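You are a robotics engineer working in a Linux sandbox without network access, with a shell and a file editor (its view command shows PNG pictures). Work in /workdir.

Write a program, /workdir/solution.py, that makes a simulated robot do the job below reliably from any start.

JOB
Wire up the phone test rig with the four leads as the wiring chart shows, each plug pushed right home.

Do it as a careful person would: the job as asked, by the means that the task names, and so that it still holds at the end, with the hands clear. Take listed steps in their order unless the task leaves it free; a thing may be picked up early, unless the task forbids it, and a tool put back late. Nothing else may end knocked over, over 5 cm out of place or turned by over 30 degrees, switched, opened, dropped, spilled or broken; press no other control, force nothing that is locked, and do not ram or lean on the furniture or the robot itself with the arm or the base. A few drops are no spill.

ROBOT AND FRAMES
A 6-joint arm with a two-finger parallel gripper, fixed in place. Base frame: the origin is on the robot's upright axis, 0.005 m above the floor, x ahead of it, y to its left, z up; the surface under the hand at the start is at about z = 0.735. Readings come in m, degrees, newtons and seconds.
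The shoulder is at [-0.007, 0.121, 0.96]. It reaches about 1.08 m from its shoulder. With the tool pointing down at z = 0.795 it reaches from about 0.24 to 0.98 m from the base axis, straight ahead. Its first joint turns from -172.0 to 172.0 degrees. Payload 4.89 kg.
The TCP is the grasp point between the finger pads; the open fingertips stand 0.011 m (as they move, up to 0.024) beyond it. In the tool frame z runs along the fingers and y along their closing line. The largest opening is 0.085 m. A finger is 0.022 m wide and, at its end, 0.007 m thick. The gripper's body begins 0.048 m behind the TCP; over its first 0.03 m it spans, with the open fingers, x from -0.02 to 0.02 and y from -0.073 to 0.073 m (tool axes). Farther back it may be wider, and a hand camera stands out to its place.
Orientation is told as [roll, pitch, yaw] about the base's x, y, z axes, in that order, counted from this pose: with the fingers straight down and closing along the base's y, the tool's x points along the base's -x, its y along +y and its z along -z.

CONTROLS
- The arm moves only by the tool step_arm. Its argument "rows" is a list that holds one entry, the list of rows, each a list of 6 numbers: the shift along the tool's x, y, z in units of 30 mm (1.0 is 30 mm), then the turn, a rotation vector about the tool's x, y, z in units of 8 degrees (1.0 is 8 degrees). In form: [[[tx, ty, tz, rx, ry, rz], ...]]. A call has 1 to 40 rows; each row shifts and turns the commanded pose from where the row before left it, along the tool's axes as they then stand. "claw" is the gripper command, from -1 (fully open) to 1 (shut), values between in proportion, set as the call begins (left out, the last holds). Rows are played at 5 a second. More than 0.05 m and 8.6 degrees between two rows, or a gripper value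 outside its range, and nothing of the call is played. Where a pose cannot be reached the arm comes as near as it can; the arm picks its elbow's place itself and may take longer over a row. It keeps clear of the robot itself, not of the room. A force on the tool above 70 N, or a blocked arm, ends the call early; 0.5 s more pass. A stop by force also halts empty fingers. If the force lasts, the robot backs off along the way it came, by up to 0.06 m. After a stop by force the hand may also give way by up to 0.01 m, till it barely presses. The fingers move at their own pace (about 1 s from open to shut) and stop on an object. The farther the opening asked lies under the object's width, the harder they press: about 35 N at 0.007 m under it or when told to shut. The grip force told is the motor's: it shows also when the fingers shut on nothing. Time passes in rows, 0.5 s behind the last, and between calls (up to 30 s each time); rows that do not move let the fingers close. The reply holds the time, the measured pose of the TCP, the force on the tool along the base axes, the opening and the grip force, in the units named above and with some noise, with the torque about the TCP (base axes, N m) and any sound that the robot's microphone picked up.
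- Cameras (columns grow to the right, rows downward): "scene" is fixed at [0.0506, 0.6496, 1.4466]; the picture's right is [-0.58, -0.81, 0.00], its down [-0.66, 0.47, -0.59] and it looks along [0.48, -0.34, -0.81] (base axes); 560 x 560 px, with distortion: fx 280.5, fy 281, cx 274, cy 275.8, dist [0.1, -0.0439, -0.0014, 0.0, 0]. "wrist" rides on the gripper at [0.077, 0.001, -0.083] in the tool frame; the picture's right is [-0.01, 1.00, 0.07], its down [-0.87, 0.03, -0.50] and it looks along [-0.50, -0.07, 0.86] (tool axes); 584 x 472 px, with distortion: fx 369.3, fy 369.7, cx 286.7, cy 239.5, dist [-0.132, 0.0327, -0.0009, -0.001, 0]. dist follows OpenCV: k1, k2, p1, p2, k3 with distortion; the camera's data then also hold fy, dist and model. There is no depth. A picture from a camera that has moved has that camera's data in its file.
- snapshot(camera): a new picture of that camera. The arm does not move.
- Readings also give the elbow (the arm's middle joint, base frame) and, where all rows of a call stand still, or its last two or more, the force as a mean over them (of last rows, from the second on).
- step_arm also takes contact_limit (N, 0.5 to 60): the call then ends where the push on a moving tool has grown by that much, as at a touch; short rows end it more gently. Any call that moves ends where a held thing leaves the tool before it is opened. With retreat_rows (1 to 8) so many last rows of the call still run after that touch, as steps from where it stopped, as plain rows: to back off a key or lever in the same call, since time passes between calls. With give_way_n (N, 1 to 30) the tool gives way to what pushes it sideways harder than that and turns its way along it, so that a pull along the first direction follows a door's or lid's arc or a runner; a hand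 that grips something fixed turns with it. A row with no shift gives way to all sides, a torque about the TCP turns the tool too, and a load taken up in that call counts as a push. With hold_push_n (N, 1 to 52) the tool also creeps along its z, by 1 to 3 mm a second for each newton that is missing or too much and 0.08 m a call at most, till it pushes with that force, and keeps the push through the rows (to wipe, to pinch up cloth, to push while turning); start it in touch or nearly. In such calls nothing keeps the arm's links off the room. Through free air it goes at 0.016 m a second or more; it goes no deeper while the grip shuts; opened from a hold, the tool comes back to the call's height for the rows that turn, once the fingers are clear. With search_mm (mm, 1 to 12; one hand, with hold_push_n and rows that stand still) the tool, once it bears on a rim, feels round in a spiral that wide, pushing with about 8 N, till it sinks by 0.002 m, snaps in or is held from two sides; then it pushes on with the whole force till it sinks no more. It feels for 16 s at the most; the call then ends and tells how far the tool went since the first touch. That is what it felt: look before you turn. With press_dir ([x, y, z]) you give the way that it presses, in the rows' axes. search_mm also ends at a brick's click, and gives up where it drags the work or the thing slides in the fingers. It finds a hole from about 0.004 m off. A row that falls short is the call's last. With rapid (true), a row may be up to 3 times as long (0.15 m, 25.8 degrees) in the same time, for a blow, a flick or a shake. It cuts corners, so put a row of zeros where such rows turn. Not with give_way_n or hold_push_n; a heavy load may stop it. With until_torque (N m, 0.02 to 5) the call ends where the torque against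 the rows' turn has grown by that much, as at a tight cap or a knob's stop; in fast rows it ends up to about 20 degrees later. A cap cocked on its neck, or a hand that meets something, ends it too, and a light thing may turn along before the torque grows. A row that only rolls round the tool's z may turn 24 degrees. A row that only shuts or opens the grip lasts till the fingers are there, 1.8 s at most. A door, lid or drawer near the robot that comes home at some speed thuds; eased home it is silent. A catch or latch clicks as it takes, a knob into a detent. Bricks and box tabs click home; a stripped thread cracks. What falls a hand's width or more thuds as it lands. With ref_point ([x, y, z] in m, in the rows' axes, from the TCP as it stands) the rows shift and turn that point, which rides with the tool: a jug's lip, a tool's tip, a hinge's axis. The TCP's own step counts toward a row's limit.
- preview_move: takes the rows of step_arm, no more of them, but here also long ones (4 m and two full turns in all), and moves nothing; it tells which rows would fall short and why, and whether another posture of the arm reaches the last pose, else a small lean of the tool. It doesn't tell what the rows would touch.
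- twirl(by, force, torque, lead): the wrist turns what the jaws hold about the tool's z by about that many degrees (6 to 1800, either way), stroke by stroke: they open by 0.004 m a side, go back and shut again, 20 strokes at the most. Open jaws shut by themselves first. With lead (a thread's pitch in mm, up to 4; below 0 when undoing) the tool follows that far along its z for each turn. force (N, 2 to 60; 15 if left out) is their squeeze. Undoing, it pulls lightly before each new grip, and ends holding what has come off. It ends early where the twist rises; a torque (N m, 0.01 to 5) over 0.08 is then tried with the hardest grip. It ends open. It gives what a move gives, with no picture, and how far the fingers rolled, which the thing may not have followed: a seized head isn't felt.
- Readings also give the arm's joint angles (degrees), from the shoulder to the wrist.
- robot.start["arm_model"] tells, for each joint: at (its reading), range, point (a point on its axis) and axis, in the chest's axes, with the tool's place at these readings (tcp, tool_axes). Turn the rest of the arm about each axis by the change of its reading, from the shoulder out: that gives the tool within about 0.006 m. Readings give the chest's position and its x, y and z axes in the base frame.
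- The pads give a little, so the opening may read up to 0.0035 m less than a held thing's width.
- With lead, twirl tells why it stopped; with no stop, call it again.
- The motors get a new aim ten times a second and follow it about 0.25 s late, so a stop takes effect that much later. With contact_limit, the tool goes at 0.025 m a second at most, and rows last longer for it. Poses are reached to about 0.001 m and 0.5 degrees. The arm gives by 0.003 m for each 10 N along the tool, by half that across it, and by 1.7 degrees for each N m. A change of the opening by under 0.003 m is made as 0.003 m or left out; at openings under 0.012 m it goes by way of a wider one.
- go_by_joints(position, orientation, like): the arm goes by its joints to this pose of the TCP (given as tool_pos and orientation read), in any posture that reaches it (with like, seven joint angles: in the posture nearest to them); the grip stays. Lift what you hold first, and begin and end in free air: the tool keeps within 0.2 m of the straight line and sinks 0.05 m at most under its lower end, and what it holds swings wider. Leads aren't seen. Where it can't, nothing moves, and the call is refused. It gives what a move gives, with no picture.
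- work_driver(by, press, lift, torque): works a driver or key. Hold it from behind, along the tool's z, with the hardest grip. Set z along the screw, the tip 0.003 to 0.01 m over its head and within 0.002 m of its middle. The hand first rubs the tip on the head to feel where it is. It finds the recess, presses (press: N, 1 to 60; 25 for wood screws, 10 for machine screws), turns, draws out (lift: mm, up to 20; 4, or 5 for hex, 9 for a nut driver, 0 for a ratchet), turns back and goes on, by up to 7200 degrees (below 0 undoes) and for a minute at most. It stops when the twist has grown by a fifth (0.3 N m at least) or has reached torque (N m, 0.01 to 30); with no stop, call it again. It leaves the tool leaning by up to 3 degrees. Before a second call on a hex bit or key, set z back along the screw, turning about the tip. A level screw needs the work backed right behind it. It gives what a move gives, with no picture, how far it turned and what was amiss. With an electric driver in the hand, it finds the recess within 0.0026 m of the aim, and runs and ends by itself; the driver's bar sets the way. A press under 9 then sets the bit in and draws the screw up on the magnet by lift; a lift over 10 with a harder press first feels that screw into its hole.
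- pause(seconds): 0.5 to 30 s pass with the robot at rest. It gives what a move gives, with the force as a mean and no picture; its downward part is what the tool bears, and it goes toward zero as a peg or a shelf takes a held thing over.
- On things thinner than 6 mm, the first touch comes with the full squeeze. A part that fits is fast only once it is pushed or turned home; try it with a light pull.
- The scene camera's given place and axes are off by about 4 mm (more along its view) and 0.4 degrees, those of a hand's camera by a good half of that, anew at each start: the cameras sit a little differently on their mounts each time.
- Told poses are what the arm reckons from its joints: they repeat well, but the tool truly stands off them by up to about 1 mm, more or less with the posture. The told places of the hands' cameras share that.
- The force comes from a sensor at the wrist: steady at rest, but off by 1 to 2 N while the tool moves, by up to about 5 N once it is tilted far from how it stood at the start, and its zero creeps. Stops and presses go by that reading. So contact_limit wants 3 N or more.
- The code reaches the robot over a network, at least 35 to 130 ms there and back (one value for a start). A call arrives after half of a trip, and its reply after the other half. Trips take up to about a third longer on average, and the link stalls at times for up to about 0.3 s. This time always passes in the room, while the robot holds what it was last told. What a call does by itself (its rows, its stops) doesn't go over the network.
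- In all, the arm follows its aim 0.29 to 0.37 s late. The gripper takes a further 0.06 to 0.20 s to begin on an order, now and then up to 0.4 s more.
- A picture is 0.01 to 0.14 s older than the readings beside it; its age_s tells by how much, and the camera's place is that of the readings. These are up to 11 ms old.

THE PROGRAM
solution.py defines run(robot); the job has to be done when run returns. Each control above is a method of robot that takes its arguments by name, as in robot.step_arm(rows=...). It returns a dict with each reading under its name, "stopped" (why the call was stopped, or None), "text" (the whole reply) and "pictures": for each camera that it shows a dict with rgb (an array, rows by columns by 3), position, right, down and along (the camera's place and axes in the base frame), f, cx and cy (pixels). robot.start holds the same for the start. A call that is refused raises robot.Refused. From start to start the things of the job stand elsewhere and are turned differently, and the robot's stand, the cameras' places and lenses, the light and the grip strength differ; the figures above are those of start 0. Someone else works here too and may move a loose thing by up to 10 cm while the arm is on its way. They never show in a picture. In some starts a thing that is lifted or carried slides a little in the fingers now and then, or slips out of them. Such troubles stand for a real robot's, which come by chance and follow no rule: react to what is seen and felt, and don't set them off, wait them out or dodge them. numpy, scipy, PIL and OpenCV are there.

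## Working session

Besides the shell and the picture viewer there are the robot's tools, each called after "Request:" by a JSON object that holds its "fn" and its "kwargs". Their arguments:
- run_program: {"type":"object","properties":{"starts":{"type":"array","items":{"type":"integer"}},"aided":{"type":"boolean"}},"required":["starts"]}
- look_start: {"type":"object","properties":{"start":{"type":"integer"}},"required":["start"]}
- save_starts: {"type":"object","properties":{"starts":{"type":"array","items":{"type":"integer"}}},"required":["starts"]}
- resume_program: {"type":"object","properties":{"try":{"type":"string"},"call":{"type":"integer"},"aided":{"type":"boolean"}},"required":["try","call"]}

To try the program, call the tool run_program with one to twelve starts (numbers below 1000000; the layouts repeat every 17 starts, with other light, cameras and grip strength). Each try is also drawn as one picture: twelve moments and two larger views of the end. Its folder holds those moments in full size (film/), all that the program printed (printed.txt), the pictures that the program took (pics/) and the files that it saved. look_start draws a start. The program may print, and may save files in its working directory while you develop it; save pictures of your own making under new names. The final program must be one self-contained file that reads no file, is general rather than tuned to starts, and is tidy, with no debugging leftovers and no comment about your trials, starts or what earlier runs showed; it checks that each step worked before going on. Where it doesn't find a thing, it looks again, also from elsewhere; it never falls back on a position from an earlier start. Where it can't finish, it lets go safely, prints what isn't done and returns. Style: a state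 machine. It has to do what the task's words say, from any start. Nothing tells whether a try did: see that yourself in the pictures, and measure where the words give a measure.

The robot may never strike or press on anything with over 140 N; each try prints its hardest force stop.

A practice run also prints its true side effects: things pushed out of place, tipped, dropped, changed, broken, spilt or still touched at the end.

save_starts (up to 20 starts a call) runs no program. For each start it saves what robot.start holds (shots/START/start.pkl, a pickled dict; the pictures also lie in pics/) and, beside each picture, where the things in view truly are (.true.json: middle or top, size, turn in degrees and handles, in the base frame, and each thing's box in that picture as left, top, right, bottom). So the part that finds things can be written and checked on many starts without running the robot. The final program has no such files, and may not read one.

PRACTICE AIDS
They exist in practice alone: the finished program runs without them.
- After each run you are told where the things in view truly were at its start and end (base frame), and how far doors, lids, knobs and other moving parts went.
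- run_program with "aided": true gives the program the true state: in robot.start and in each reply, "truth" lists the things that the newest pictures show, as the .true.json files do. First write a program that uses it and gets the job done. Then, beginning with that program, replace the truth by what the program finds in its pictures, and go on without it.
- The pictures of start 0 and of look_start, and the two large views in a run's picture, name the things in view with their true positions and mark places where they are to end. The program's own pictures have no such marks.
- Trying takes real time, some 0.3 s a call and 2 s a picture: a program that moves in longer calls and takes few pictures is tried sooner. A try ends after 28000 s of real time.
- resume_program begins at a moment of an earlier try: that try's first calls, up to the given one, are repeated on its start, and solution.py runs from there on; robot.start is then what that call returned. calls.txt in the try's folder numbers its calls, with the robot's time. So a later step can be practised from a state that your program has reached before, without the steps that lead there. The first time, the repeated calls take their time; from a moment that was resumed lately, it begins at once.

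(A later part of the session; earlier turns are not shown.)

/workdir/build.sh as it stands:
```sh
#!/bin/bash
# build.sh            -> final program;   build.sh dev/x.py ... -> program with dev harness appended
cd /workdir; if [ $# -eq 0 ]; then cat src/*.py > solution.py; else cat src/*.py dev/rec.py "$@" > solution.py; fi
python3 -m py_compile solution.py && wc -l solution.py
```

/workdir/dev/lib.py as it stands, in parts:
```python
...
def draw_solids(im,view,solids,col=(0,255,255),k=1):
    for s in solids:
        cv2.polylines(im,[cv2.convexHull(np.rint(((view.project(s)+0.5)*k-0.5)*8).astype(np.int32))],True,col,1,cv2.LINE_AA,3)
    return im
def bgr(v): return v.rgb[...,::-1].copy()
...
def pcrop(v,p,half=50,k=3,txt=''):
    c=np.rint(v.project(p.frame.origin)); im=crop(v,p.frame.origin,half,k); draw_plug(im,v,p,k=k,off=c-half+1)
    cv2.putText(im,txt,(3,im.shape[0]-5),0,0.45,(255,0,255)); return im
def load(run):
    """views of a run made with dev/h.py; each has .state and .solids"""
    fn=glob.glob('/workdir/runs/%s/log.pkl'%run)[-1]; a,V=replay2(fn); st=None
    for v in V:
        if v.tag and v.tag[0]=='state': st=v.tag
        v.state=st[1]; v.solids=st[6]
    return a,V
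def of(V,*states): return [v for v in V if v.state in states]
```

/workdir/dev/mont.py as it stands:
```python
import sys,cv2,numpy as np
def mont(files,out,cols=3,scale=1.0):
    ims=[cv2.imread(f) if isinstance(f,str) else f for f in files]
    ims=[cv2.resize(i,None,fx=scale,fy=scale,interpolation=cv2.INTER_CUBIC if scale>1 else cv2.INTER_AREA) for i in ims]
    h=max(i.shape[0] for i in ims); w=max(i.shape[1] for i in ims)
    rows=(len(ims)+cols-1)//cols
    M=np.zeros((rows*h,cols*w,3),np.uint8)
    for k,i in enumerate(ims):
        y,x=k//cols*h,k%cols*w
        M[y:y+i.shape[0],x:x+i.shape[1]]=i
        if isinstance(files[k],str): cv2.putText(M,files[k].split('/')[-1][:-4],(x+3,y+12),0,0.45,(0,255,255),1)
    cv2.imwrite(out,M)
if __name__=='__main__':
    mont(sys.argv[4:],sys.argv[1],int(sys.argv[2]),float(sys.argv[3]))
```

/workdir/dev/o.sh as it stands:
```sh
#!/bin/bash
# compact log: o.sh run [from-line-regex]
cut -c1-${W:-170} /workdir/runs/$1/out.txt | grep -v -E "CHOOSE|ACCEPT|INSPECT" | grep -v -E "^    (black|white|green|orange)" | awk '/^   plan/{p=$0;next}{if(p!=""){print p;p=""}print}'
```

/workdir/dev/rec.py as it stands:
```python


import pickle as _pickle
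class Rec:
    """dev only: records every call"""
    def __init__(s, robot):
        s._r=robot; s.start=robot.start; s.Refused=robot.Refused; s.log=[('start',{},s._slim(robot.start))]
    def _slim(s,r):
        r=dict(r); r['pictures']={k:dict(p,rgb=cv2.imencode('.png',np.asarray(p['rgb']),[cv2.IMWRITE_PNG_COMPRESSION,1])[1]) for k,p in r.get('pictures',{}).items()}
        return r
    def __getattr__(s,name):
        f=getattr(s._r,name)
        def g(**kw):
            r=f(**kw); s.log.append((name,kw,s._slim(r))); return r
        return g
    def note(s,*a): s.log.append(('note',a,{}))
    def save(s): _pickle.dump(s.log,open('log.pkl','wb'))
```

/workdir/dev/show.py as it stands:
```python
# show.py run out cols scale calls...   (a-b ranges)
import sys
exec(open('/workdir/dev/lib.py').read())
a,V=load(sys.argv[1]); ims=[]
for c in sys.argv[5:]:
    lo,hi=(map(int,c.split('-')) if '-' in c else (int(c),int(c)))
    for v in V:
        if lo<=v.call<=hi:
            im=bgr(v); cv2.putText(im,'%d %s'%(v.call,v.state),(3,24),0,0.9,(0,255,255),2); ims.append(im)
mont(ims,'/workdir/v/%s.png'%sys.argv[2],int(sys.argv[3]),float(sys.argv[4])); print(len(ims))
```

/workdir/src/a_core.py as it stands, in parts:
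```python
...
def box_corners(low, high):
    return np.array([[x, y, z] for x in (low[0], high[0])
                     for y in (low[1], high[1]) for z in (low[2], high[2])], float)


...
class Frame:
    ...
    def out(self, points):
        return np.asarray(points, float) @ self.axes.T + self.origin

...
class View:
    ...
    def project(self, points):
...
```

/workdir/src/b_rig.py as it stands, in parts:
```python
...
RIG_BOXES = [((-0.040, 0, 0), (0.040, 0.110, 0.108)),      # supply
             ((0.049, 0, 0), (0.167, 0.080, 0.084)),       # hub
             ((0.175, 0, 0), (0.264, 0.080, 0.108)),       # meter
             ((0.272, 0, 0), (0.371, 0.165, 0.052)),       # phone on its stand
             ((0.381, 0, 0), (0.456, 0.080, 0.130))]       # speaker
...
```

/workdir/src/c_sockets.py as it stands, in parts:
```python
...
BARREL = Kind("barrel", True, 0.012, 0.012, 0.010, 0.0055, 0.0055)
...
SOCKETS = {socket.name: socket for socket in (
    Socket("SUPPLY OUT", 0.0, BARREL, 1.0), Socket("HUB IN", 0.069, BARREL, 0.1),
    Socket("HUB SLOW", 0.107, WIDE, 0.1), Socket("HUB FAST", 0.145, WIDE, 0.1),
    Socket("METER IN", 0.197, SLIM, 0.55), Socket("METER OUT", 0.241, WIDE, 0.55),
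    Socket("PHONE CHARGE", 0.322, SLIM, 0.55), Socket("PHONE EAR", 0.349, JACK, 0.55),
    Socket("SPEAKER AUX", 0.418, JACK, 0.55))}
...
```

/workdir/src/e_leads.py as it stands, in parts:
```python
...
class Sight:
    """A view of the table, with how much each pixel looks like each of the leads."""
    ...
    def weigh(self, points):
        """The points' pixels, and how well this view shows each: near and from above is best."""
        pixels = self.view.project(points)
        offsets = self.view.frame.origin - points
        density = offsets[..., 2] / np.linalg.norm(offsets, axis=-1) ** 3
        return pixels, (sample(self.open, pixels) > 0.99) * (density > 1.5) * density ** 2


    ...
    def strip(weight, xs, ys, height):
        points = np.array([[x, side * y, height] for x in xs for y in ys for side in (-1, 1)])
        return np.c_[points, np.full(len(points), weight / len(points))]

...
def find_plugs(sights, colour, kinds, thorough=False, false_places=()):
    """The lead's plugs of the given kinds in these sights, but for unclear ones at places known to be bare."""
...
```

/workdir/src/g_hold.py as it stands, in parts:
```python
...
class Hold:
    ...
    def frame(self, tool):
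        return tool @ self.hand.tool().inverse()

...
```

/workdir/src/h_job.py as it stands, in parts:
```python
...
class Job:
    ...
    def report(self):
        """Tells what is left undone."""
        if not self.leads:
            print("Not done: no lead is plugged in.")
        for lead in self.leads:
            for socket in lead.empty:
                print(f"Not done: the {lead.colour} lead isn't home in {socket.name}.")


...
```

```bash
cd /workdir && python3 - <<'EOF'
exec(open('/workdir/dev/lib.py').read())
import copy
ims=[]
def two(s,p,half,k):
    v=copy.copy(s.view); v.rgb=np.dstack([s.likeness['black']*255]*3).astype(np.uint8); ims.extend([pcrop(s.view,p,half,k),pcrop(v,p,half,k)])
a,V=load('014_start0')
S=[Sight(v,v.solids.values()) for v in V if 81<=v.call<=86]
p=find_plugs(S,'black',[BARREL])[0]; two(S[-1],p,60,3)
a,V=load('014_start2')
S=[Sight(v,v.solids.values()) for v in V if 210<=v.call<=223]
p=find_plugs(S,'black',[BARREL])[0]
for s in S:
    if s.weigh(p.frame.origin)[1]>0: two(s,p,60,3)
mont(ims,'/workdir/v/a.png',4,1)
EOF
```

```text
(no output)
```

View /workdir/v/a.png

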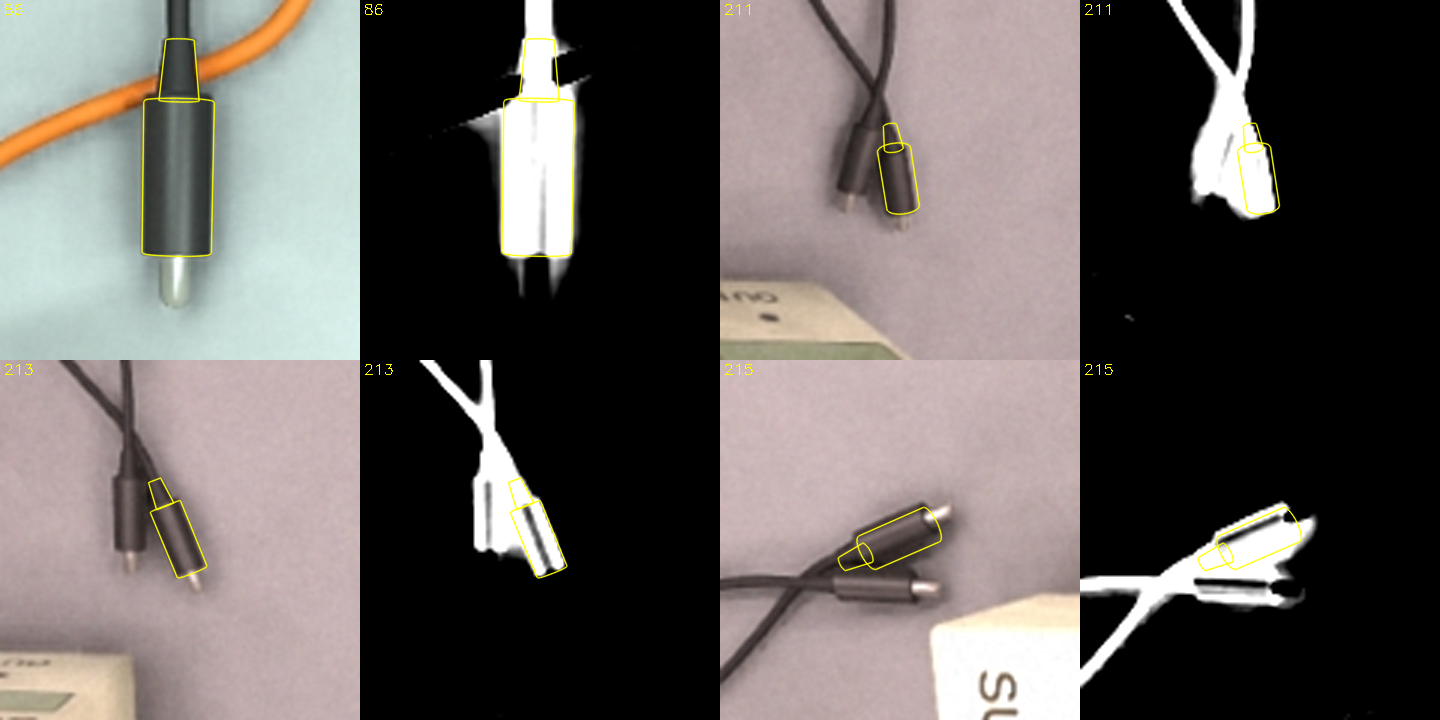

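```bash
cd /workdir
./build.sh dev/h.py
```

```text
1837 solution.py
```

Request:
{"fn": "run_program", "kwargs": {"starts": [0,2,3,4,5,6,11,13], "aided": true}}

```text
start 0: the program ran to its end; ended at 842 s after 468 calls; force stops 0; side effects: none; picture: runs/016_start0/film.png
truly, at the start (base frame, m): black lead middle [0.346, 0.567, 0.741]; black barrel plug middle [0.396, 0.665, 0.742], turned -26.0 degrees; black barrel plug middle [0.366, 0.653, 0.741], turned 5.0 degrees; orange lead middle [0.392, 0.572, 0.738]; orange wide plug middle [0.466, 0.65, 0.741], turned -68.0 degrees; orange slim plug middle [0.481, 0.611, 0.74], turned -68.0 degrees; white lead middle [0.928, 0.098, 0.738]; green lead middle [0.888, 0.202, 0.738]; green jack plug middle [0.934, 0.302, 0.74], turned -64.0 degrees
truly, at the end (base frame, m): black lead middle [0.451, 0.425, 0.758]; black barrel plug middle [0.543, 0.465, 0.775], turned -46.0 degrees; black barrel plug middle [0.495, 0.515, 0.776], turned -46.0 degrees; orange lead middle [0.558, 0.312, 0.756]; orange wide plug middle [0.597, 0.411, 0.775], turned -46.0 degrees; orange slim plug middle [0.632, 0.373, 0.775], turned -46.0 degrees; white lead middle [0.68, 0.288, 0.762]; white wide plug middle [0.662, 0.343, 0.775], turned -50.0 degrees; white slim plug middle [0.72, 0.284, 0.775], turned -47.0 degrees; green lead middle [0.705, 0.161, 0.756]; green jack plug middle [0.741, 0.267, 0.775], turned -45.0 degrees; green jack plug middle [0.789, 0.218, 0.775], turned -46.0 degrees
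left [] tries [3, 2, 4, 2] cpu 39

start 2: the program ran to its end; ended at 863 s after 474 calls; force stops 0; side effects: none; picture: runs/016_start2/film.png
truly, at the start (base frame, m): black lead middle [0.524, 0.552, 0.74]; black barrel plug middle [0.584, 0.627, 0.743], turned -64.0 degrees; black barrel plug middle [0.611, 0.617, 0.743], turned -56.0 degrees; orange lead middle [0.681, 0.503, 0.742]; orange wide plug middle [0.732, 0.508, 0.743], turned -26.0 degrees; orange slim plug middle [0.753, 0.46, 0.742], turned -53.0 degrees; white lead middle [0.982, -0.091, 0.739]; white wide plug middle [0.969, 0.005, 0.743], turned -15.0 degrees; white slim plug middle [1.027, 0.015, 0.742], turned -13.0 degrees; green lead middle [0.94, -0.015, 0.741]
truly, at the end (base frame, m): black lead middle [0.599, 0.324, 0.755]; black barrel plug middle [0.572, 0.415, 0.777], turned -51.0 degrees; black barrel plug middle [0.614, 0.361, 0.777], turned -52.0 degrees; orange lead middle [0.6, 0.293, 0.763]; orange wide plug middle [0.661, 0.3, 0.777], turned -52.0 degrees; orange slim plug middle [0.692, 0.259, 0.777], turned -53.0 degrees; white lead middle [0.665, 0.133, 0.759]; white wide plug middle [0.72, 0.225, 0.777], turned -52.0 degrees; white slim plug middle [0.769, 0.16, 0.778], turned -52.0 degrees; green lead middle [0.731, 0.058, 0.759]; green jack plug middle [0.831, 0.087, 0.777], turned -52.0 degrees; green jack plug middle [0.789, 0.141, 0.777], turned -52.0 degrees
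left [] tries [3, 3, 2, 2] cpu 63

start 3: the program ran to its end; ended at 684 s after 388 calls; force stops 0; side effects: none; picture: runs/016_start3/film.png
truly, at the start (base frame, m): black lead middle [0.156, 0.668, 0.744]; black barrel plug middle [0.193, 0.766, 0.747], turned -39.0 degrees; black barrel plug middle [0.221, 0.747, 0.747], turned -25.0 degrees; orange lead middle [0.253, 0.686, 0.744]; orange wide plug middle [0.293, 0.784, 0.747], turned -39.0 degrees; orange slim plug middle [0.348, 0.74, 0.746], turned -52.0 degrees; white lead middle [0.778, 0.221, 0.744]; green lead middle [0.683, 0.161, 0.744]; green jack plug middle [0.665, 0.265, 0.746], turned 15.0 degrees; green jack plug middle [0.682, 0.263, 0.746], turned 23.0 degrees
truly, at the end (base frame, m): black lead middle [0.313, 0.502, 0.764]; black barrel plug middle [0.353, 0.601, 0.782], turned -42.0 degrees; black barrel plug middle [0.404, 0.555, 0.781], turned -42.0 degrees; orange lead middle [0.412, 0.413, 0.762]; orange wide plug middle [0.461, 0.504, 0.781], turned -42.0 degrees; orange slim plug middle [0.498, 0.469, 0.781], turned -42.0 degrees; white lead middle [0.495, 0.34, 0.762]; white wide plug middle [0.532, 0.441, 0.781], turned -42.0 degrees; white slim plug middle [0.592, 0.385, 0.781], turned -41.0 degrees; green lead middle [0.563, 0.279, 0.764]; green jack plug middle [0.614, 0.37, 0.781], turned -42.0 degrees; green jack plug middle [0.665, 0.324, 0.781], turned -42.0 degrees
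left [] tries [2, 2, 2, 3] cpu 41

start 4: the program ran to its end; ended at 717 s after 407 calls; force stops 0; side effects: none; picture: runs/016_start4/film.png
truly, at the start (base frame, m): black lead middle [0.139, 0.527, 0.74]; black barrel plug middle [0.176, 0.626, 0.743], turned -36.0 degrees; black barrel plug middle [0.195, 0.612, 0.743], turned -18.0 degrees; orange lead middle [0.483, 0.525, 0.741]; orange wide plug middle [0.464, 0.572, 0.742], turned -100.0 degrees; orange slim plug middle [0.535, 0.624, 0.741], turned -33.0 degrees; white lead middle [0.752, 0.159, 0.739]; white wide plug middle [0.86, 0.197, 0.742], turned -90.0 degrees; white slim plug middle [0.829, 0.176, 0.741], turned -45.0 degrees; green lead middle [0.655, -0.024, 0.739]; green jack plug middle [0.613, 0.075, 0.742], turned 7.0 degrees; green jack plug middle [0.671, 0.085, 0.742], turned 17.0 degrees
truly, at the end (base frame, m): black lead middle [0.263, 0.402, 0.759]; black barrel plug middle [0.31, 0.499, 0.777], turned -46.0 degrees; black barrel plug middle [0.358, 0.45, 0.777], turned -46.0 degrees; orange lead middle [0.406, 0.292, 0.759]; orange wide plug middle [0.41, 0.395, 0.776], turned -46.0 degrees; orange slim plug middle [0.446, 0.357, 0.777], turned -46.0 degrees; white lead middle [0.476, 0.236, 0.764]; white wide plug middle [0.478, 0.326, 0.777], turned -45.0 degrees; white slim plug middle [0.533, 0.267, 0.777], turned 134.0 degrees; green lead middle [0.501, 0.157, 0.759]; green jack plug middle [0.555, 0.25, 0.777], turned -46.0 degrees; green jack plug middle [0.603, 0.201, 0.777], turned -46.0 degrees
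left [] tries [2, 2, 4, 2] cpu 29

start 5: the program ran to its end; ended at 945 s after 501 calls; force stops 0; side effects: none; picture: runs/016_start5/film.png
truly, at the start (base frame, m): black lead middle [0.418, 0.576, 0.737]; black barrel plug middle [0.447, 0.682, 0.74], turned -31.0 degrees; black barrel plug middle [0.501, 0.643, 0.74], turned -36.0 degrees; orange lead middle [0.554, 0.569, 0.738]; orange wide plug middle [0.6, 0.595, 0.739], turned -11.0 degrees; orange slim plug middle [0.641, 0.586, 0.738], turned -11.0 degrees; white lead middle [0.758, -0.082, 0.737]; white wide plug middle [0.785, 0.018, 0.739], turned -39.0 degrees; white slim plug middle [0.833, -0.006, 0.738], turned -30.0 degrees; green lead middle [0.848, 0.182, 0.789]; green jack plug middle [0.912, 0.15, 0.739], turned -68.0 degrees
truly, at the end (base frame, m): black lead middle [0.477, 0.345, 0.754]; black barrel plug middle [0.478, 0.448, 0.774], turned -47.0 degrees; black barrel plug middle [0.524, 0.396, 0.774], turned -49.0 degrees; orange lead middle [0.514, 0.329, 0.755]; orange wide plug middle [0.573, 0.339, 0.773], turned -49.0 degrees; orange slim plug middle [0.607, 0.299, 0.773], turned -49.0 degrees; white lead middle [0.589, 0.168, 0.757]; white wide plug middle [0.636, 0.266, 0.774], turned -49.0 degrees; white slim plug middle [0.689, 0.204, 0.774], turned -49.0 degrees; green lead middle [0.654, 0.136, 0.773]; green jack plug middle [0.755, 0.135, 0.774], turned 130.0 degrees; green jack plug middle [0.71, 0.186, 0.774], turned 133.0 degrees
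left [] tries [2, 3, 2, 7] cpu 68

start 6: the program ran to its end; ended at 747 s after 417 calls; force stops 0; side effects: none; picture: runs/016_start6/film.png
truly, at the start (base frame, m): black lead middle [0.228, 0.548, 0.735]; orange lead middle [0.329, 0.518, 0.735]; white lead middle [0.782, 0.149, 0.736]; white wide plug middle [0.853, 0.233, 0.738], turned -52.0 degrees; white slim plug middle [0.871, 0.192, 0.737], turned -45.0 degrees; green lead middle [0.856, 0.174, 0.735]
truly, at the end (base frame, m): black lead middle [0.405, 0.413, 0.755]; black barrel plug middle [0.452, 0.509, 0.773], turned -45.0 degrees; black barrel plug middle [0.501, 0.46, 0.773], turned -45.0 degrees; orange lead middle [0.573, 0.311, 0.753]; orange wide plug middle [0.555, 0.406, 0.772], turned -45.0 degrees; orange slim plug middle [0.591, 0.369, 0.772], turned -45.0 degrees; white lead middle [0.587, 0.243, 0.762]; white wide plug middle [0.623, 0.339, 0.772], turned 135.0 degrees; white slim plug middle [0.679, 0.28, 0.773], turned 137.0 degrees; green lead middle [0.655, 0.166, 0.753]; green jack plug middle [0.702, 0.264, 0.773], turned -44.0 degrees; green jack plug middle [0.75, 0.216, 0.772], turned -45.0 degrees
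left [] tries [2, 2, 4, 2] cpu 45

start 11: the program ran to its end; ended at 74 s after 57 calls; force stops 0; side effects: none; picture: runs/016_start11/film.png
truly, at the start (base frame, m): black lead middle [0.483, 0.524, 0.743]; black barrel plug middle [0.46, 0.634, 0.746], turned -5.0 degrees; black barrel plug middle [0.56, 0.611, 0.746], turned -32.0 degrees; orange lead middle [0.415, 0.248, 0.742]; orange wide plug middle [0.467, 0.342, 0.745], turned -42.0 degrees; orange slim plug middle [0.526, 0.273, 0.744], turned -72.0 degrees; white lead middle [0.862, -0.012, 0.745]; white wide plug middle [0.924, 0.023, 0.747], turned -52.0 degrees; white slim plug middle [0.966, -0.01, 0.744], turned -135.0 degrees; green lead middle [0.801, -0.081, 0.743]; green jack plug middle [0.822, 0.026, 0.745], turned -26.0 degrees; green jack plug middle [0.884, -0.004, 0.745], turned -37.0 degrees
truly, at the end (base frame, m): black lead middle [0.483, 0.524, 0.743]; black barrel plug middle [0.46, 0.634, 0.746], turned -5.0 degrees; orange lead middle [0.415, 0.248, 0.742]; orange wide plug middle [0.467, 0.342, 0.745], turned -42.0 degrees; orange slim plug middle [0.526, 0.273, 0.744], turned -72.0 degrees; white lead middle [0.862, -0.012, 0.745]; white wide plug middle [0.924, 0.023, 0.747], turned -52.0 degrees; white slim plug middle [0.966, -0.01, 0.744], turned -135.0 degrees; green lead middle [0.801, -0.081, 0.743]; green jack plug middle [0.822, 0.026, 0.745], turned -26.0 degrees; green jack plug middle [0.884, -0.004, 0.745], turned -37.0 degrees
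left [] tries [] cpu 8

start 13: the program ran to its end; ended at 1380 s after 684 calls; force stops 0; side effects: none; picture: runs/016_start13/film.png
truly, at the start (base frame, m): black lead middle [0.409, 0.64, 0.736]; black barrel plug middle [0.457, 0.719, 0.739], turned -21.0 degrees; black barrel plug middle [0.496, 0.705, 0.739], turned -21.0 degrees; orange lead middle [0.27, 0.502, 0.735]; orange wide plug middle [0.291, 0.619, 0.738], turned -16.0 degrees; orange slim plug middle [0.36, 0.552, 0.737], turned -33.0 degrees; white lead middle [0.865, 0.137, 0.735]; white wide plug middle [0.84, 0.232, 0.738], turned -39.0 degrees; white slim plug middle [0.962, 0.219, 0.737], turned -42.0 degrees; green lead middle [0.849, 0.322, 0.736]; green jack plug middle [0.878, 0.427, 0.738], turned 11.0 degrees; green jack plug middle [0.87, 0.399, 0.741], turned -48.0 degrees
truly, at the end (base frame, m): black lead middle [0.339, 0.472, 0.755]; black barrel plug middle [0.401, 0.543, 0.773], turned -45.0 degrees; black barrel plug middle [0.449, 0.494, 0.773], turned -46.0 degrees; orange lead middle [0.446, 0.352, 0.754]; orange wide plug middle [0.502, 0.439, 0.773], turned -46.0 degrees; orange slim plug middle [0.537, 0.401, 0.772], turned -46.0 degrees; white lead middle [0.603, 0.212, 0.762]; white wide plug middle [0.621, 0.13, 0.742], turned 79.0 degrees; white slim plug middle [0.625, 0.311, 0.773], turned -43.0 degrees; green lead middle [0.588, 0.221, 0.758]; green jack plug middle [0.694, 0.245, 0.773], turned -46.0 degrees; green jack plug middle [0.646, 0.295, 0.773], turned -45.0 degrees
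left ['METER OUT'] tries [3, 2, 16, 3] cpu 114
```

```bash
cd /workdir; cat > dev/s.py <<'EOF'
# one line per handling: s.py run...
import sys,re
for run in sys.argv[1:]:
    print('==',run); line=''; plan=''; seats=[]
    for l in open('/workdir/runs/%s/out.txt'%run):
        l=l.rstrip()
        m=re.match(r'\s+plan \S+ (\w+) (\w+) \((\S+) (\S+) (\S+)\) h(\S+) p(\S+) r(\S+) s(\S+) lean (\S+) open \S+ gcost (\S+) (\S*) (PINCH \S+ \S+)?',l)
        if m:
            g=m.groups(); plan='%s-%s(%.0f,%.0f,%.0f)h%s'%(g[0][:2],g[1][0],*[float(x)*1000 for x in g[2:5]],g[5])+(' p%s'%g[6] if abs(float(g[6]))>5 else '')+(' r%s'%g[7] if abs(float(g[7]))>12 else '')+(' s%s'%g[8] if float(g[8])<.75 else '')+(' l%s'%g[9] if g[9] not in('14','0') else '')+(' g%s'%g[10] if float(g[10])>1.5 else '')+' '+g[11][:1]+(g[12] or '').replace('INCH ',''); continue
        m=re.match(r'(\d+) t\d+ (\w+)',l)
        if m:
            c,s=m.groups()
            if s in('TAKE_PLUG','SHIFT_PLUG'): print(line); line=c+' '+plan
            elif s in('PUT_DOWN','RECOVER','CHECK_SEAT'): line+=' '+s
            elif s=='SURVEY' and prev in('INSPECT','CHOOSE','TAKE_PLUG'): line+=' [%s:%s>SURVEY]'%(c,prev)
            prev=s; continue
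        m=re.match(r'\s+felt (\S+)',l)
        if m and line and (m.group(1)=='None' or float(m.group(1))>1.5): line+=' felt'+m.group(1)
        m=re.match(r'\s+held \[\s*(\S+)\s+\S+\s+(\S+)\s*\] lean (\S+) ag (\S+)',l)
        if m: line+=' held(%.0f,%.0f,%.0f'%tuple(map(float,m.groups()[:3]))+(' a'+m.group(4) if float(m.group(4))<.7 else '')+')'
        m=re.match(r'\s+push \w+ (\w)\w+ off \[(.*?)\] d (\S+)',l)
        if m: line+=' %s%s'%(m.group(1),m.group(3))+('[%s]'%m.group(2) if max(abs(float(x)) for x in m.group(2).split())>1 else '')
        if 'caught' in l: line+=' c'+l.split()[1][0]
        if 'STOPPED' in l or 'Not done' in l or "n't" in l: line+=' '+l.strip()[:90]
        if l.startswith('   seat'): seats.append(l.split()[-1])
    print(line); print('seats',' '.join(seats))
EOF
python3 dev/s.py 016_start{0,2,3,4,5,6,11,13}
```

```text
== 016_start0

41 wh-s(623,131,4)h102 l26 g1.6  held(-4,1,25) T6.7
77 wh-w(517,-8,6)h-7 P0.000 180 STOPPED shift_plug out of reach, approached as far as the arm can [ 0.376 -0.097  0.069] 0 RECOVER PUT_DOWN
95 wh-w(412,-166,5)h-65  held(-4,-3,21) F4.3[-0.2  1.2] cT F6.8 CHECK_SEAT F9.7 CHECK_SEAT
180 gr-j(551,133,5)h62 H held(-3,-1,12) F10.8 cT T15.7
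234 gr-j(303,-136,5)h117  held(-4,-1,12) T15.0
277 bl-b(-177,20,6)h109 s0.73  held(-5,-3,16) F6.9 cT T10.3
324 bl-b(-143,-80,6)h153 P0.043 0
339 bl-b(-21,-38,6)h115  held(-3,-2,11) T9.5
378 or-w(-118,60,6)h69 H held(-3,-2,14) T9.6
420 or-s(258,-70,5)h44  held(-3,-1,14) T6.7
seats 4.4 0.3 -0.1 1.0 0.4 0.1 0.9 0.0 -0.3 -1.0
== 016_start2

43 bl-b(-136,141,6)h86  felt3.2 [51:TAKE_PLUG>SURVEY]
67 bl-b(-161,126,6)h78 s0.73  held(-3,-2,12) T9.7
104 bl-b(-67,-92,6)h161  held(-4,-2,10) T9.9
149 gr-j(508,107,5)h130 g2.3  felt2.5 held(-2,1,14) T15.7[-0.4 -1.1]
190 gr-j(474,-95,5)h20  held(-3,-1,12) T14.9
238 wh-w(568,49,5)h127 H held(-3,-1,11) T7.7
278 wh-s(331,-78,4)h58  held(-2,-1,9) F-1.3 cF held(-4,-2,9 a0.61) F-0.2 cF held(-4,-2,9 a0.64) F-0.1[-0.9 -1.3] cF held(-4,-1,8 a0.66) T6.3[-0.5  1.9]
368 or-s(75,158,4)h89 P0.000 0
386 or-s(-38,-65,5)h68 H held(-2,-0,12) T5.9
425 or-w(184,-82,6)h75 g3.7  held(-4,-2,14) T8.6
seats 0.0 0.8 0.2 0.5 0.6 1.2 -0.6 -0.6
== 016_start3

41 or-w(-166,83,6)h93 H held(-3,-2,12) T9.6
83 or-s(261,-102,5)h46  held(-4,-2,15) T6.8
126 bl-b(-195,8,6)h107 s0.70  held(-3,-3,12) T10.2
164 bl-b(-76,-120,6)h136  held(-3,-4,12) T10.2
203 wh-s(620,85,4)h108 H held(-4,-1,13) T6.5
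242 wh-w(246,-41,5)h68 l26  held(-3,-1,26) T8.5
279 gr-j(458,-56,5)h147 P0.038 0
294 gr-j(389,-69,5)h97  held(-3,-1,12) T14.7
335 gr-j(434,-96,5)h56  held(-3,-1,12) T14.2
seats -0.7 -0.0 0.0 0.1 0.1 0.6 -0.4 -0.3
== 016_start4

41 wh-w(601,169,6)h46  held(-4,-3,15) F4.7 cT T9.3
88 wh-s(446,-19,5)h29 l10 P0.058 0
103 wh-s(438,-76,4)h-27 P0.000 0
118 wh-s(187,-65,4)h126  held(-2,-2,17) T5.4[0.2 1.1]
157 gr-j(512,-101,5)h152  held(-3,-1,12) T14.2
197 gr-j(500,-87,5)h62  held(-4,-2,11) T13.1
240 or-s(68,237,5)h103 H held(-4,-1,13) T5.6
279 or-w(104,-155,6)h68  held(-3,-3,15) T8.9
320 bl-b(-161,-17,6)h118  held(-4,-4,13) T10.2
357 bl-b(-96,-101,6)h144  held(-4,-3,13) T10.8
seats -0.9 -0.5 0.6 0.8 0.1 1.2 0.8 0.4
== 016_start5

41 wh-w(526,-66,5)h100  held(-4,-2,12) F5.0 cT T9.7
87 wh-s(430,-101,4)h28  held(-3,-2,11) T5.8
129 or-s(3,202,5)h128 H held(-4,-1,13) T7.3
170 or-w(111,-34,6)h147 P0.038 0
185 or-w(20,-81,5)h-164  held(-3,-3,15) T8.7[ 1.1 -0.1]
230 bl-b(-196,119,6)h108 s0.72  held(-3,-2,12) F8.3 cT T12.4[1.1 0.3]
277 bl-b(-69,-72,6)h165  held(-4,-3,13 a0.69) T11.5
317 gr-j(472,150,5)h29 l-10 P0.000 0
334 gr-j(462,-72,5)h53 g1.7 P0.083 0 felt3.2
345 gr-j(493,-63,5)h8 g1.6 P0.038 0
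370 gr-j(535,-72,5)h34 g2.1 P0.103 0
385 gr-j(501,-122,5)h10  held(-3,-2,14) T14.1
425 gr-j(494,-25,5)h15 l-10 P0.000 0
440 gr-j(546,-57,5)h15  held(-3,-2,14) F10.2[1.2 0.2] cT T14.2[1.4 0.9]
seats -1.5 -0.5 0.5 -0.3 -0.4 0.6 0.2 0.2
== 016_start6

39 or-w(-132,6,6)h97  held(-3,-2,15) T9.9
76 or-s(63,-130,5)h-176  held(-4,-1,14) T7.1
117 bl-b(-166,-41,6)h99 s0.70  held(-4,-2,12) T10.6
157 bl-b(-116,-106,6)h152  held(-4,-3,12) T10.3
197 wh-s(520,59,4)h90 l10 P0.063 0
226 wh-w(443,-71,9)h69 r91 l13  PUT_DOWN
246 wh-s(404,-79,4)h87  held(-2,-1,8) T5.4[0.7 1.4]
280 wh-w(497,-96,5)h32  held(-4,-3,14) T9.2
318 gr-j(544,138,5)h89 H held(-3,-1,13) T14.8
364 gr-j(325,-78,5)h117 g3.7  held(-4,-1,12) T14.3
seats -0.8 0.1 0.3 0.2 0.1 1.3 -0.4 -0.3
== 016_start11
 The sockets weren't all found. Not done: no lead is plugged in.
seats 
== 016_start13

41 or-s(-36,-35,5)h102  held(-2,-1,15) T6.8
76 or-w(-30,-80,6)h154  held(-2,-2,15) T9.0
122 wh-s(624,164,4)h94  held(-3,-1,12 a0.63) T6.9
158 wh-w(404,-57,5)h-10 l10 P0.038 0
183 wh-w(442,-102,9)h12 r92 l13  PUT_DOWN
211 wh-w(452,-73,11)h46 r107  PUT_DOWN
239 wh-w(478,-100,9)h26 r96 l13  PUT_DOWN
257 wh-w(461,-73,5)h49 g6.0  PUT_DOWN
285 wh-w(501,-103,10)h34 r101 l13  PUT_DOWN
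303 wh-w(499,-91,6)h58 g6.0  PUT_DOWN
329 gr-j(417,247,5)h147 H held(-2,-1,13) T18.3
378 gr-j(400,-43,5)h56 P0.058 0
393 gr-j(249,-101,5)h-165  held(-2,-1,13) T18.5
446 wh-w(553,-109,13)h44 p-22 r91 l-8  PUT_DOWN
466 wh-w(251,-75,6)h62 s0.71  [476:TAKE_PLUG>SURVEY]
484 bl-b(-88,151,5)h115 s0.67 l-10 P0.000 0
503 bl-b(-64,-41,6)h107 s0.63  held(-2,-2,13) T11.5
541 bl-b(-85,-62,6)h150 s0.73  held(-3,-2,12) T11.5
581 wh-w(250,-75,7)h61 g6.0  [591:TAKE_PLUG>SURVEY]
595 wh-w(250,-75,6)h62 s0.70 P0.033 0
612 wh-w(464,-109,7)h80 s0.73  [622:TAKE_PLUG>SURVEY]
628 wh-w(464,-109,7)h81 s0.73 g6.0  [638:TAKE_PLUG>SURVEY]
644 wh-w(465,-109,7)h81 s0.74 P0.038 0
659 wh-w(449,-144,6)h35  [669:TAKE_PLUG>SURVEY] Not done: the white lead isn't home in METER OUT.
seats -1.0 0.0 0.3 -0.0 0.3 -0.2 -0.7
```

```bash
cd /workdir
python3 dev/show.py 016_start13 a 4 0.7 156-158 171 181-183 199 209-211 466-468 484 486 612-614; dev/o.sh 016_start13 | sed -n '/^183 /,/^239/p;/^466/,/^476/p;/^612/,/^622/p'
```

```text
13
183 t359 TAKE_PLUG
   felt -0.3 [-0.3 -0.4  2.5]
   gap 0.0108 grip 27.5 put_down [-2.9  0.  -6. ]
190 t371 PUT_DOWN
   felt -2.2 [-0.8  0.3  3.6]
197 t390 SURVEY
   plan 3.8 white wide (0.452 -0.073 0.011) h46 p-0 r107 s0.78 lean 14 open 30 gcost 0.0   err[  -0.5    0.     1.2 -179.5   -0.1]
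211 t426 TAKE_PLUG
   felt -0.3 [ 0.4 -0.3  2.6]
   gap 0.0108 grip 26.9 put_down [-2.5 -0.  -7.3]
218 t438 PUT_DOWN
   felt -2.0 [ 0.1 -0.4  3.2]
225 t456 SURVEY
   plan 4.8 white wide (0.478 -0.100 0.009) h26 p-1 r96 s0.82 lean 13 open 30 gcost 0.0   err[ -0.1   0.5   0.6 179.9  -1.1]
239 t491 TAKE_PLUG
466 t985 TAKE_PLUG
   felt -0.4 [ 0.9 -0.6  3.3]
   gap 0.0304 grip 0.0 survey [-2.5  0.  -4.6]
476 t1002 SURVEY
612 t1254 TAKE_PLUG
   felt -0.2 [-0.1 -0.1  2.8]
   gap 0.0304 grip 0.1 survey [-3.  -0.  -4.5]
622 t1271 SURVEY
```

View /workdir/v/a.png

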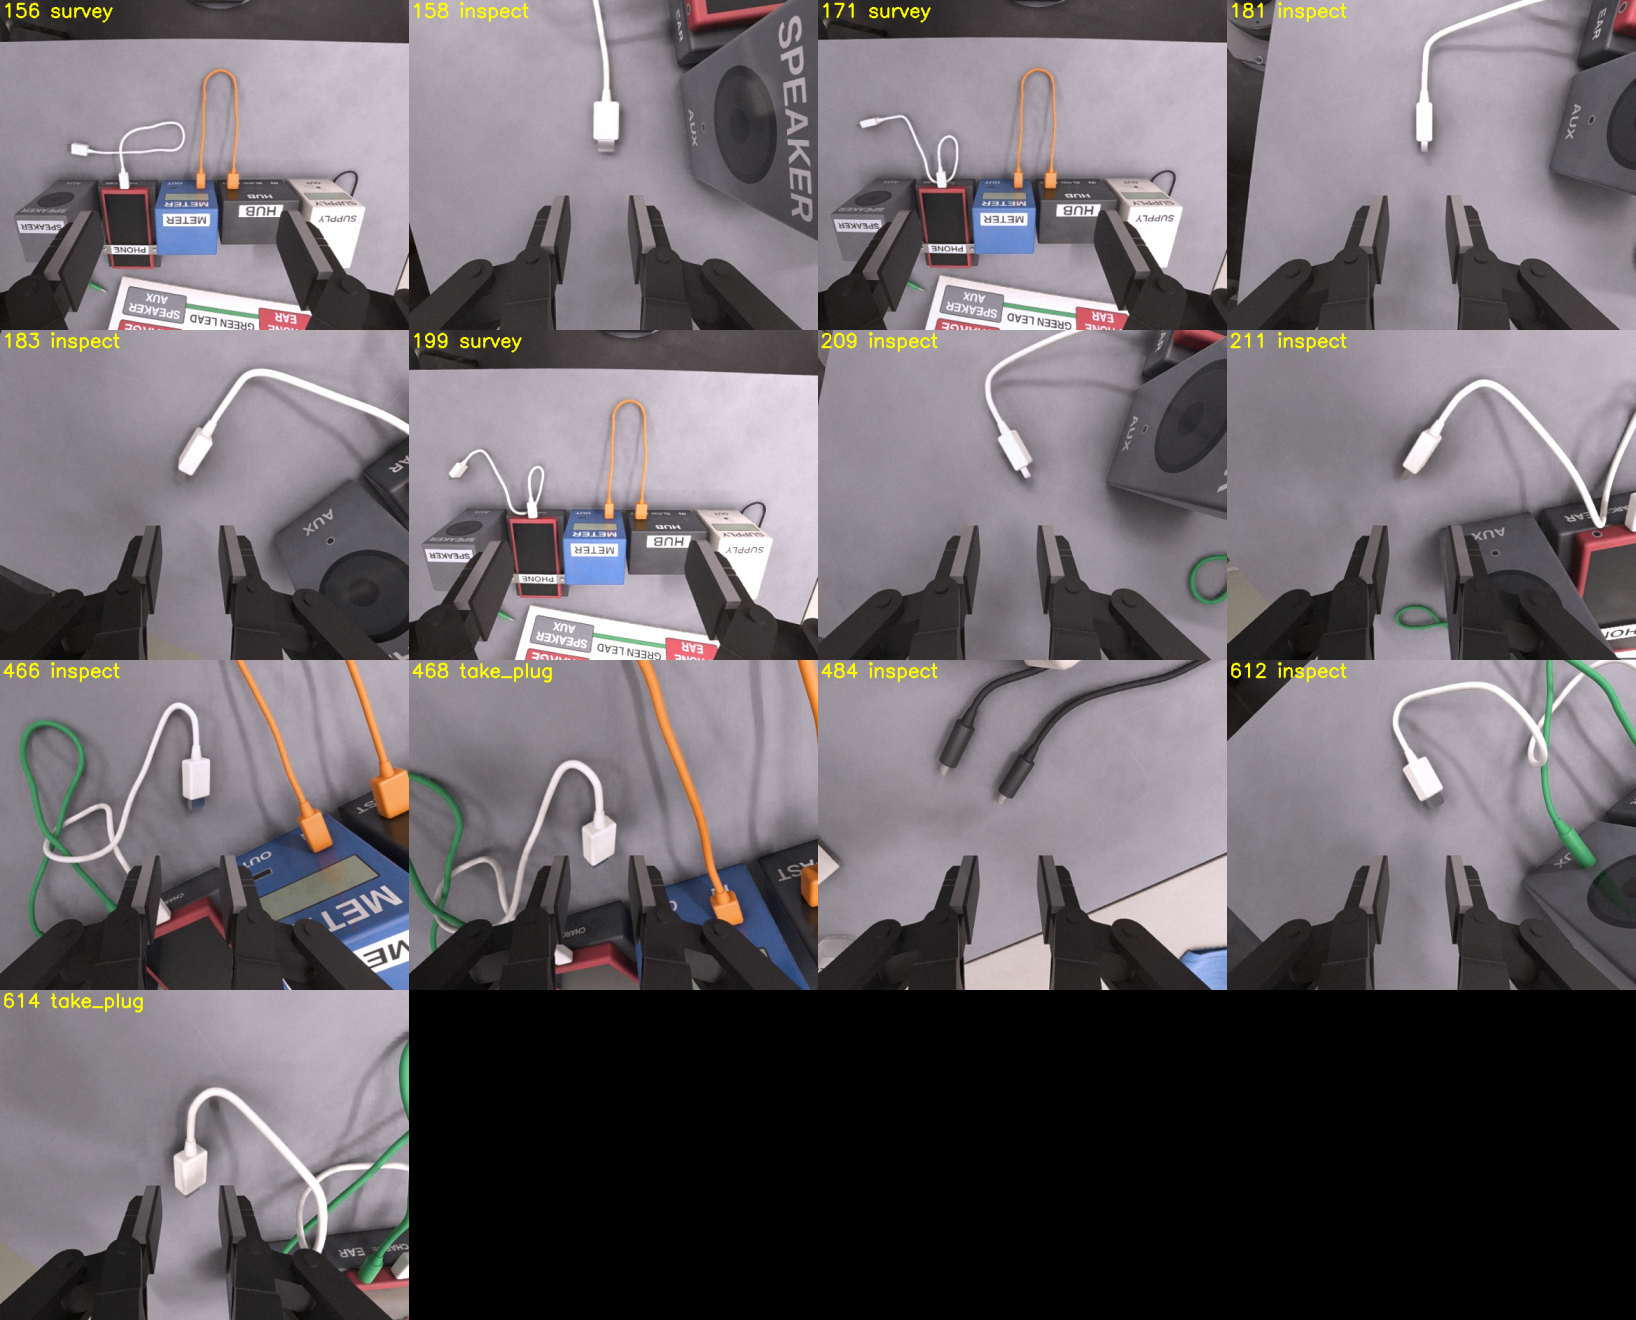

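```bash
cd /workdir && python3 - <<'EOF'
exec(open('/workdir/dev/lib.py').read())
log=[l for l in pickle.load(open('/workdir/runs/016_start13/log.pkl','rb')) if l[0] not in('note','start')]
print([(c,log[c-1][2].get('gripper_width')) for c in (473,588,619,635,666)])
for c in (466,612,659): print([(t['centre'],t['yaw'],t['tilt'],t['foot_top_z']) for t in log[c-1][2]['truth'] if 'white wide' in t['name']])
fn='/workdir/runs/016_start11/log.pkl'
a,V=load('016_start11'); W=of(V,'measure_sockets')
print(open('/workdir/runs/016_start11/out.txt').read())
ims=[]
for v in of(V,'find_rig')[-1:]+of(V,'feel_table')+W[:6]:
    im=bgr(v)
    draw_solids(im,v,[box_corners(*b) for b in RIG_BOXES])
    for s in SOCKETS.values():
        p=np.array([s.u,0,.04]); cv2.circle(im,tuple(np.rint(v.project(p)).astype(int).tolist()),4,(0,0,255),1)
    ims.append(im)
mont(ims,'/workdir/v/a.png',4,.7)
EOF
```

```text
[(473, 0.0207), (588, 0.0207), (619, 0.0207), (635, 0.0207), (666, 0.0207)]
[([0.531, 0.32, 0.743], -72.0, 87, [0.732, 0.754])]
[([0.656, 0.143, 0.743], 124.0, 90, [0.733, 0.753])]
[([0.621, 0.13, 0.742], 79.0, 90, [0.733, 0.751])]
0 t0 FIND_RIG
4 t7 FEEL_TABLE
   felt -0.7 [-0.2 -0.5  3. ]
9 t19 MEASURE_SOCKETS
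The sockets weren't all found.
   mount [ 1.042 -0.827  4.297] sock z [40.055 39.994 39.925 39.963 40.102 40.041 39.92 ]
Not done: no lead is plugged in.
```

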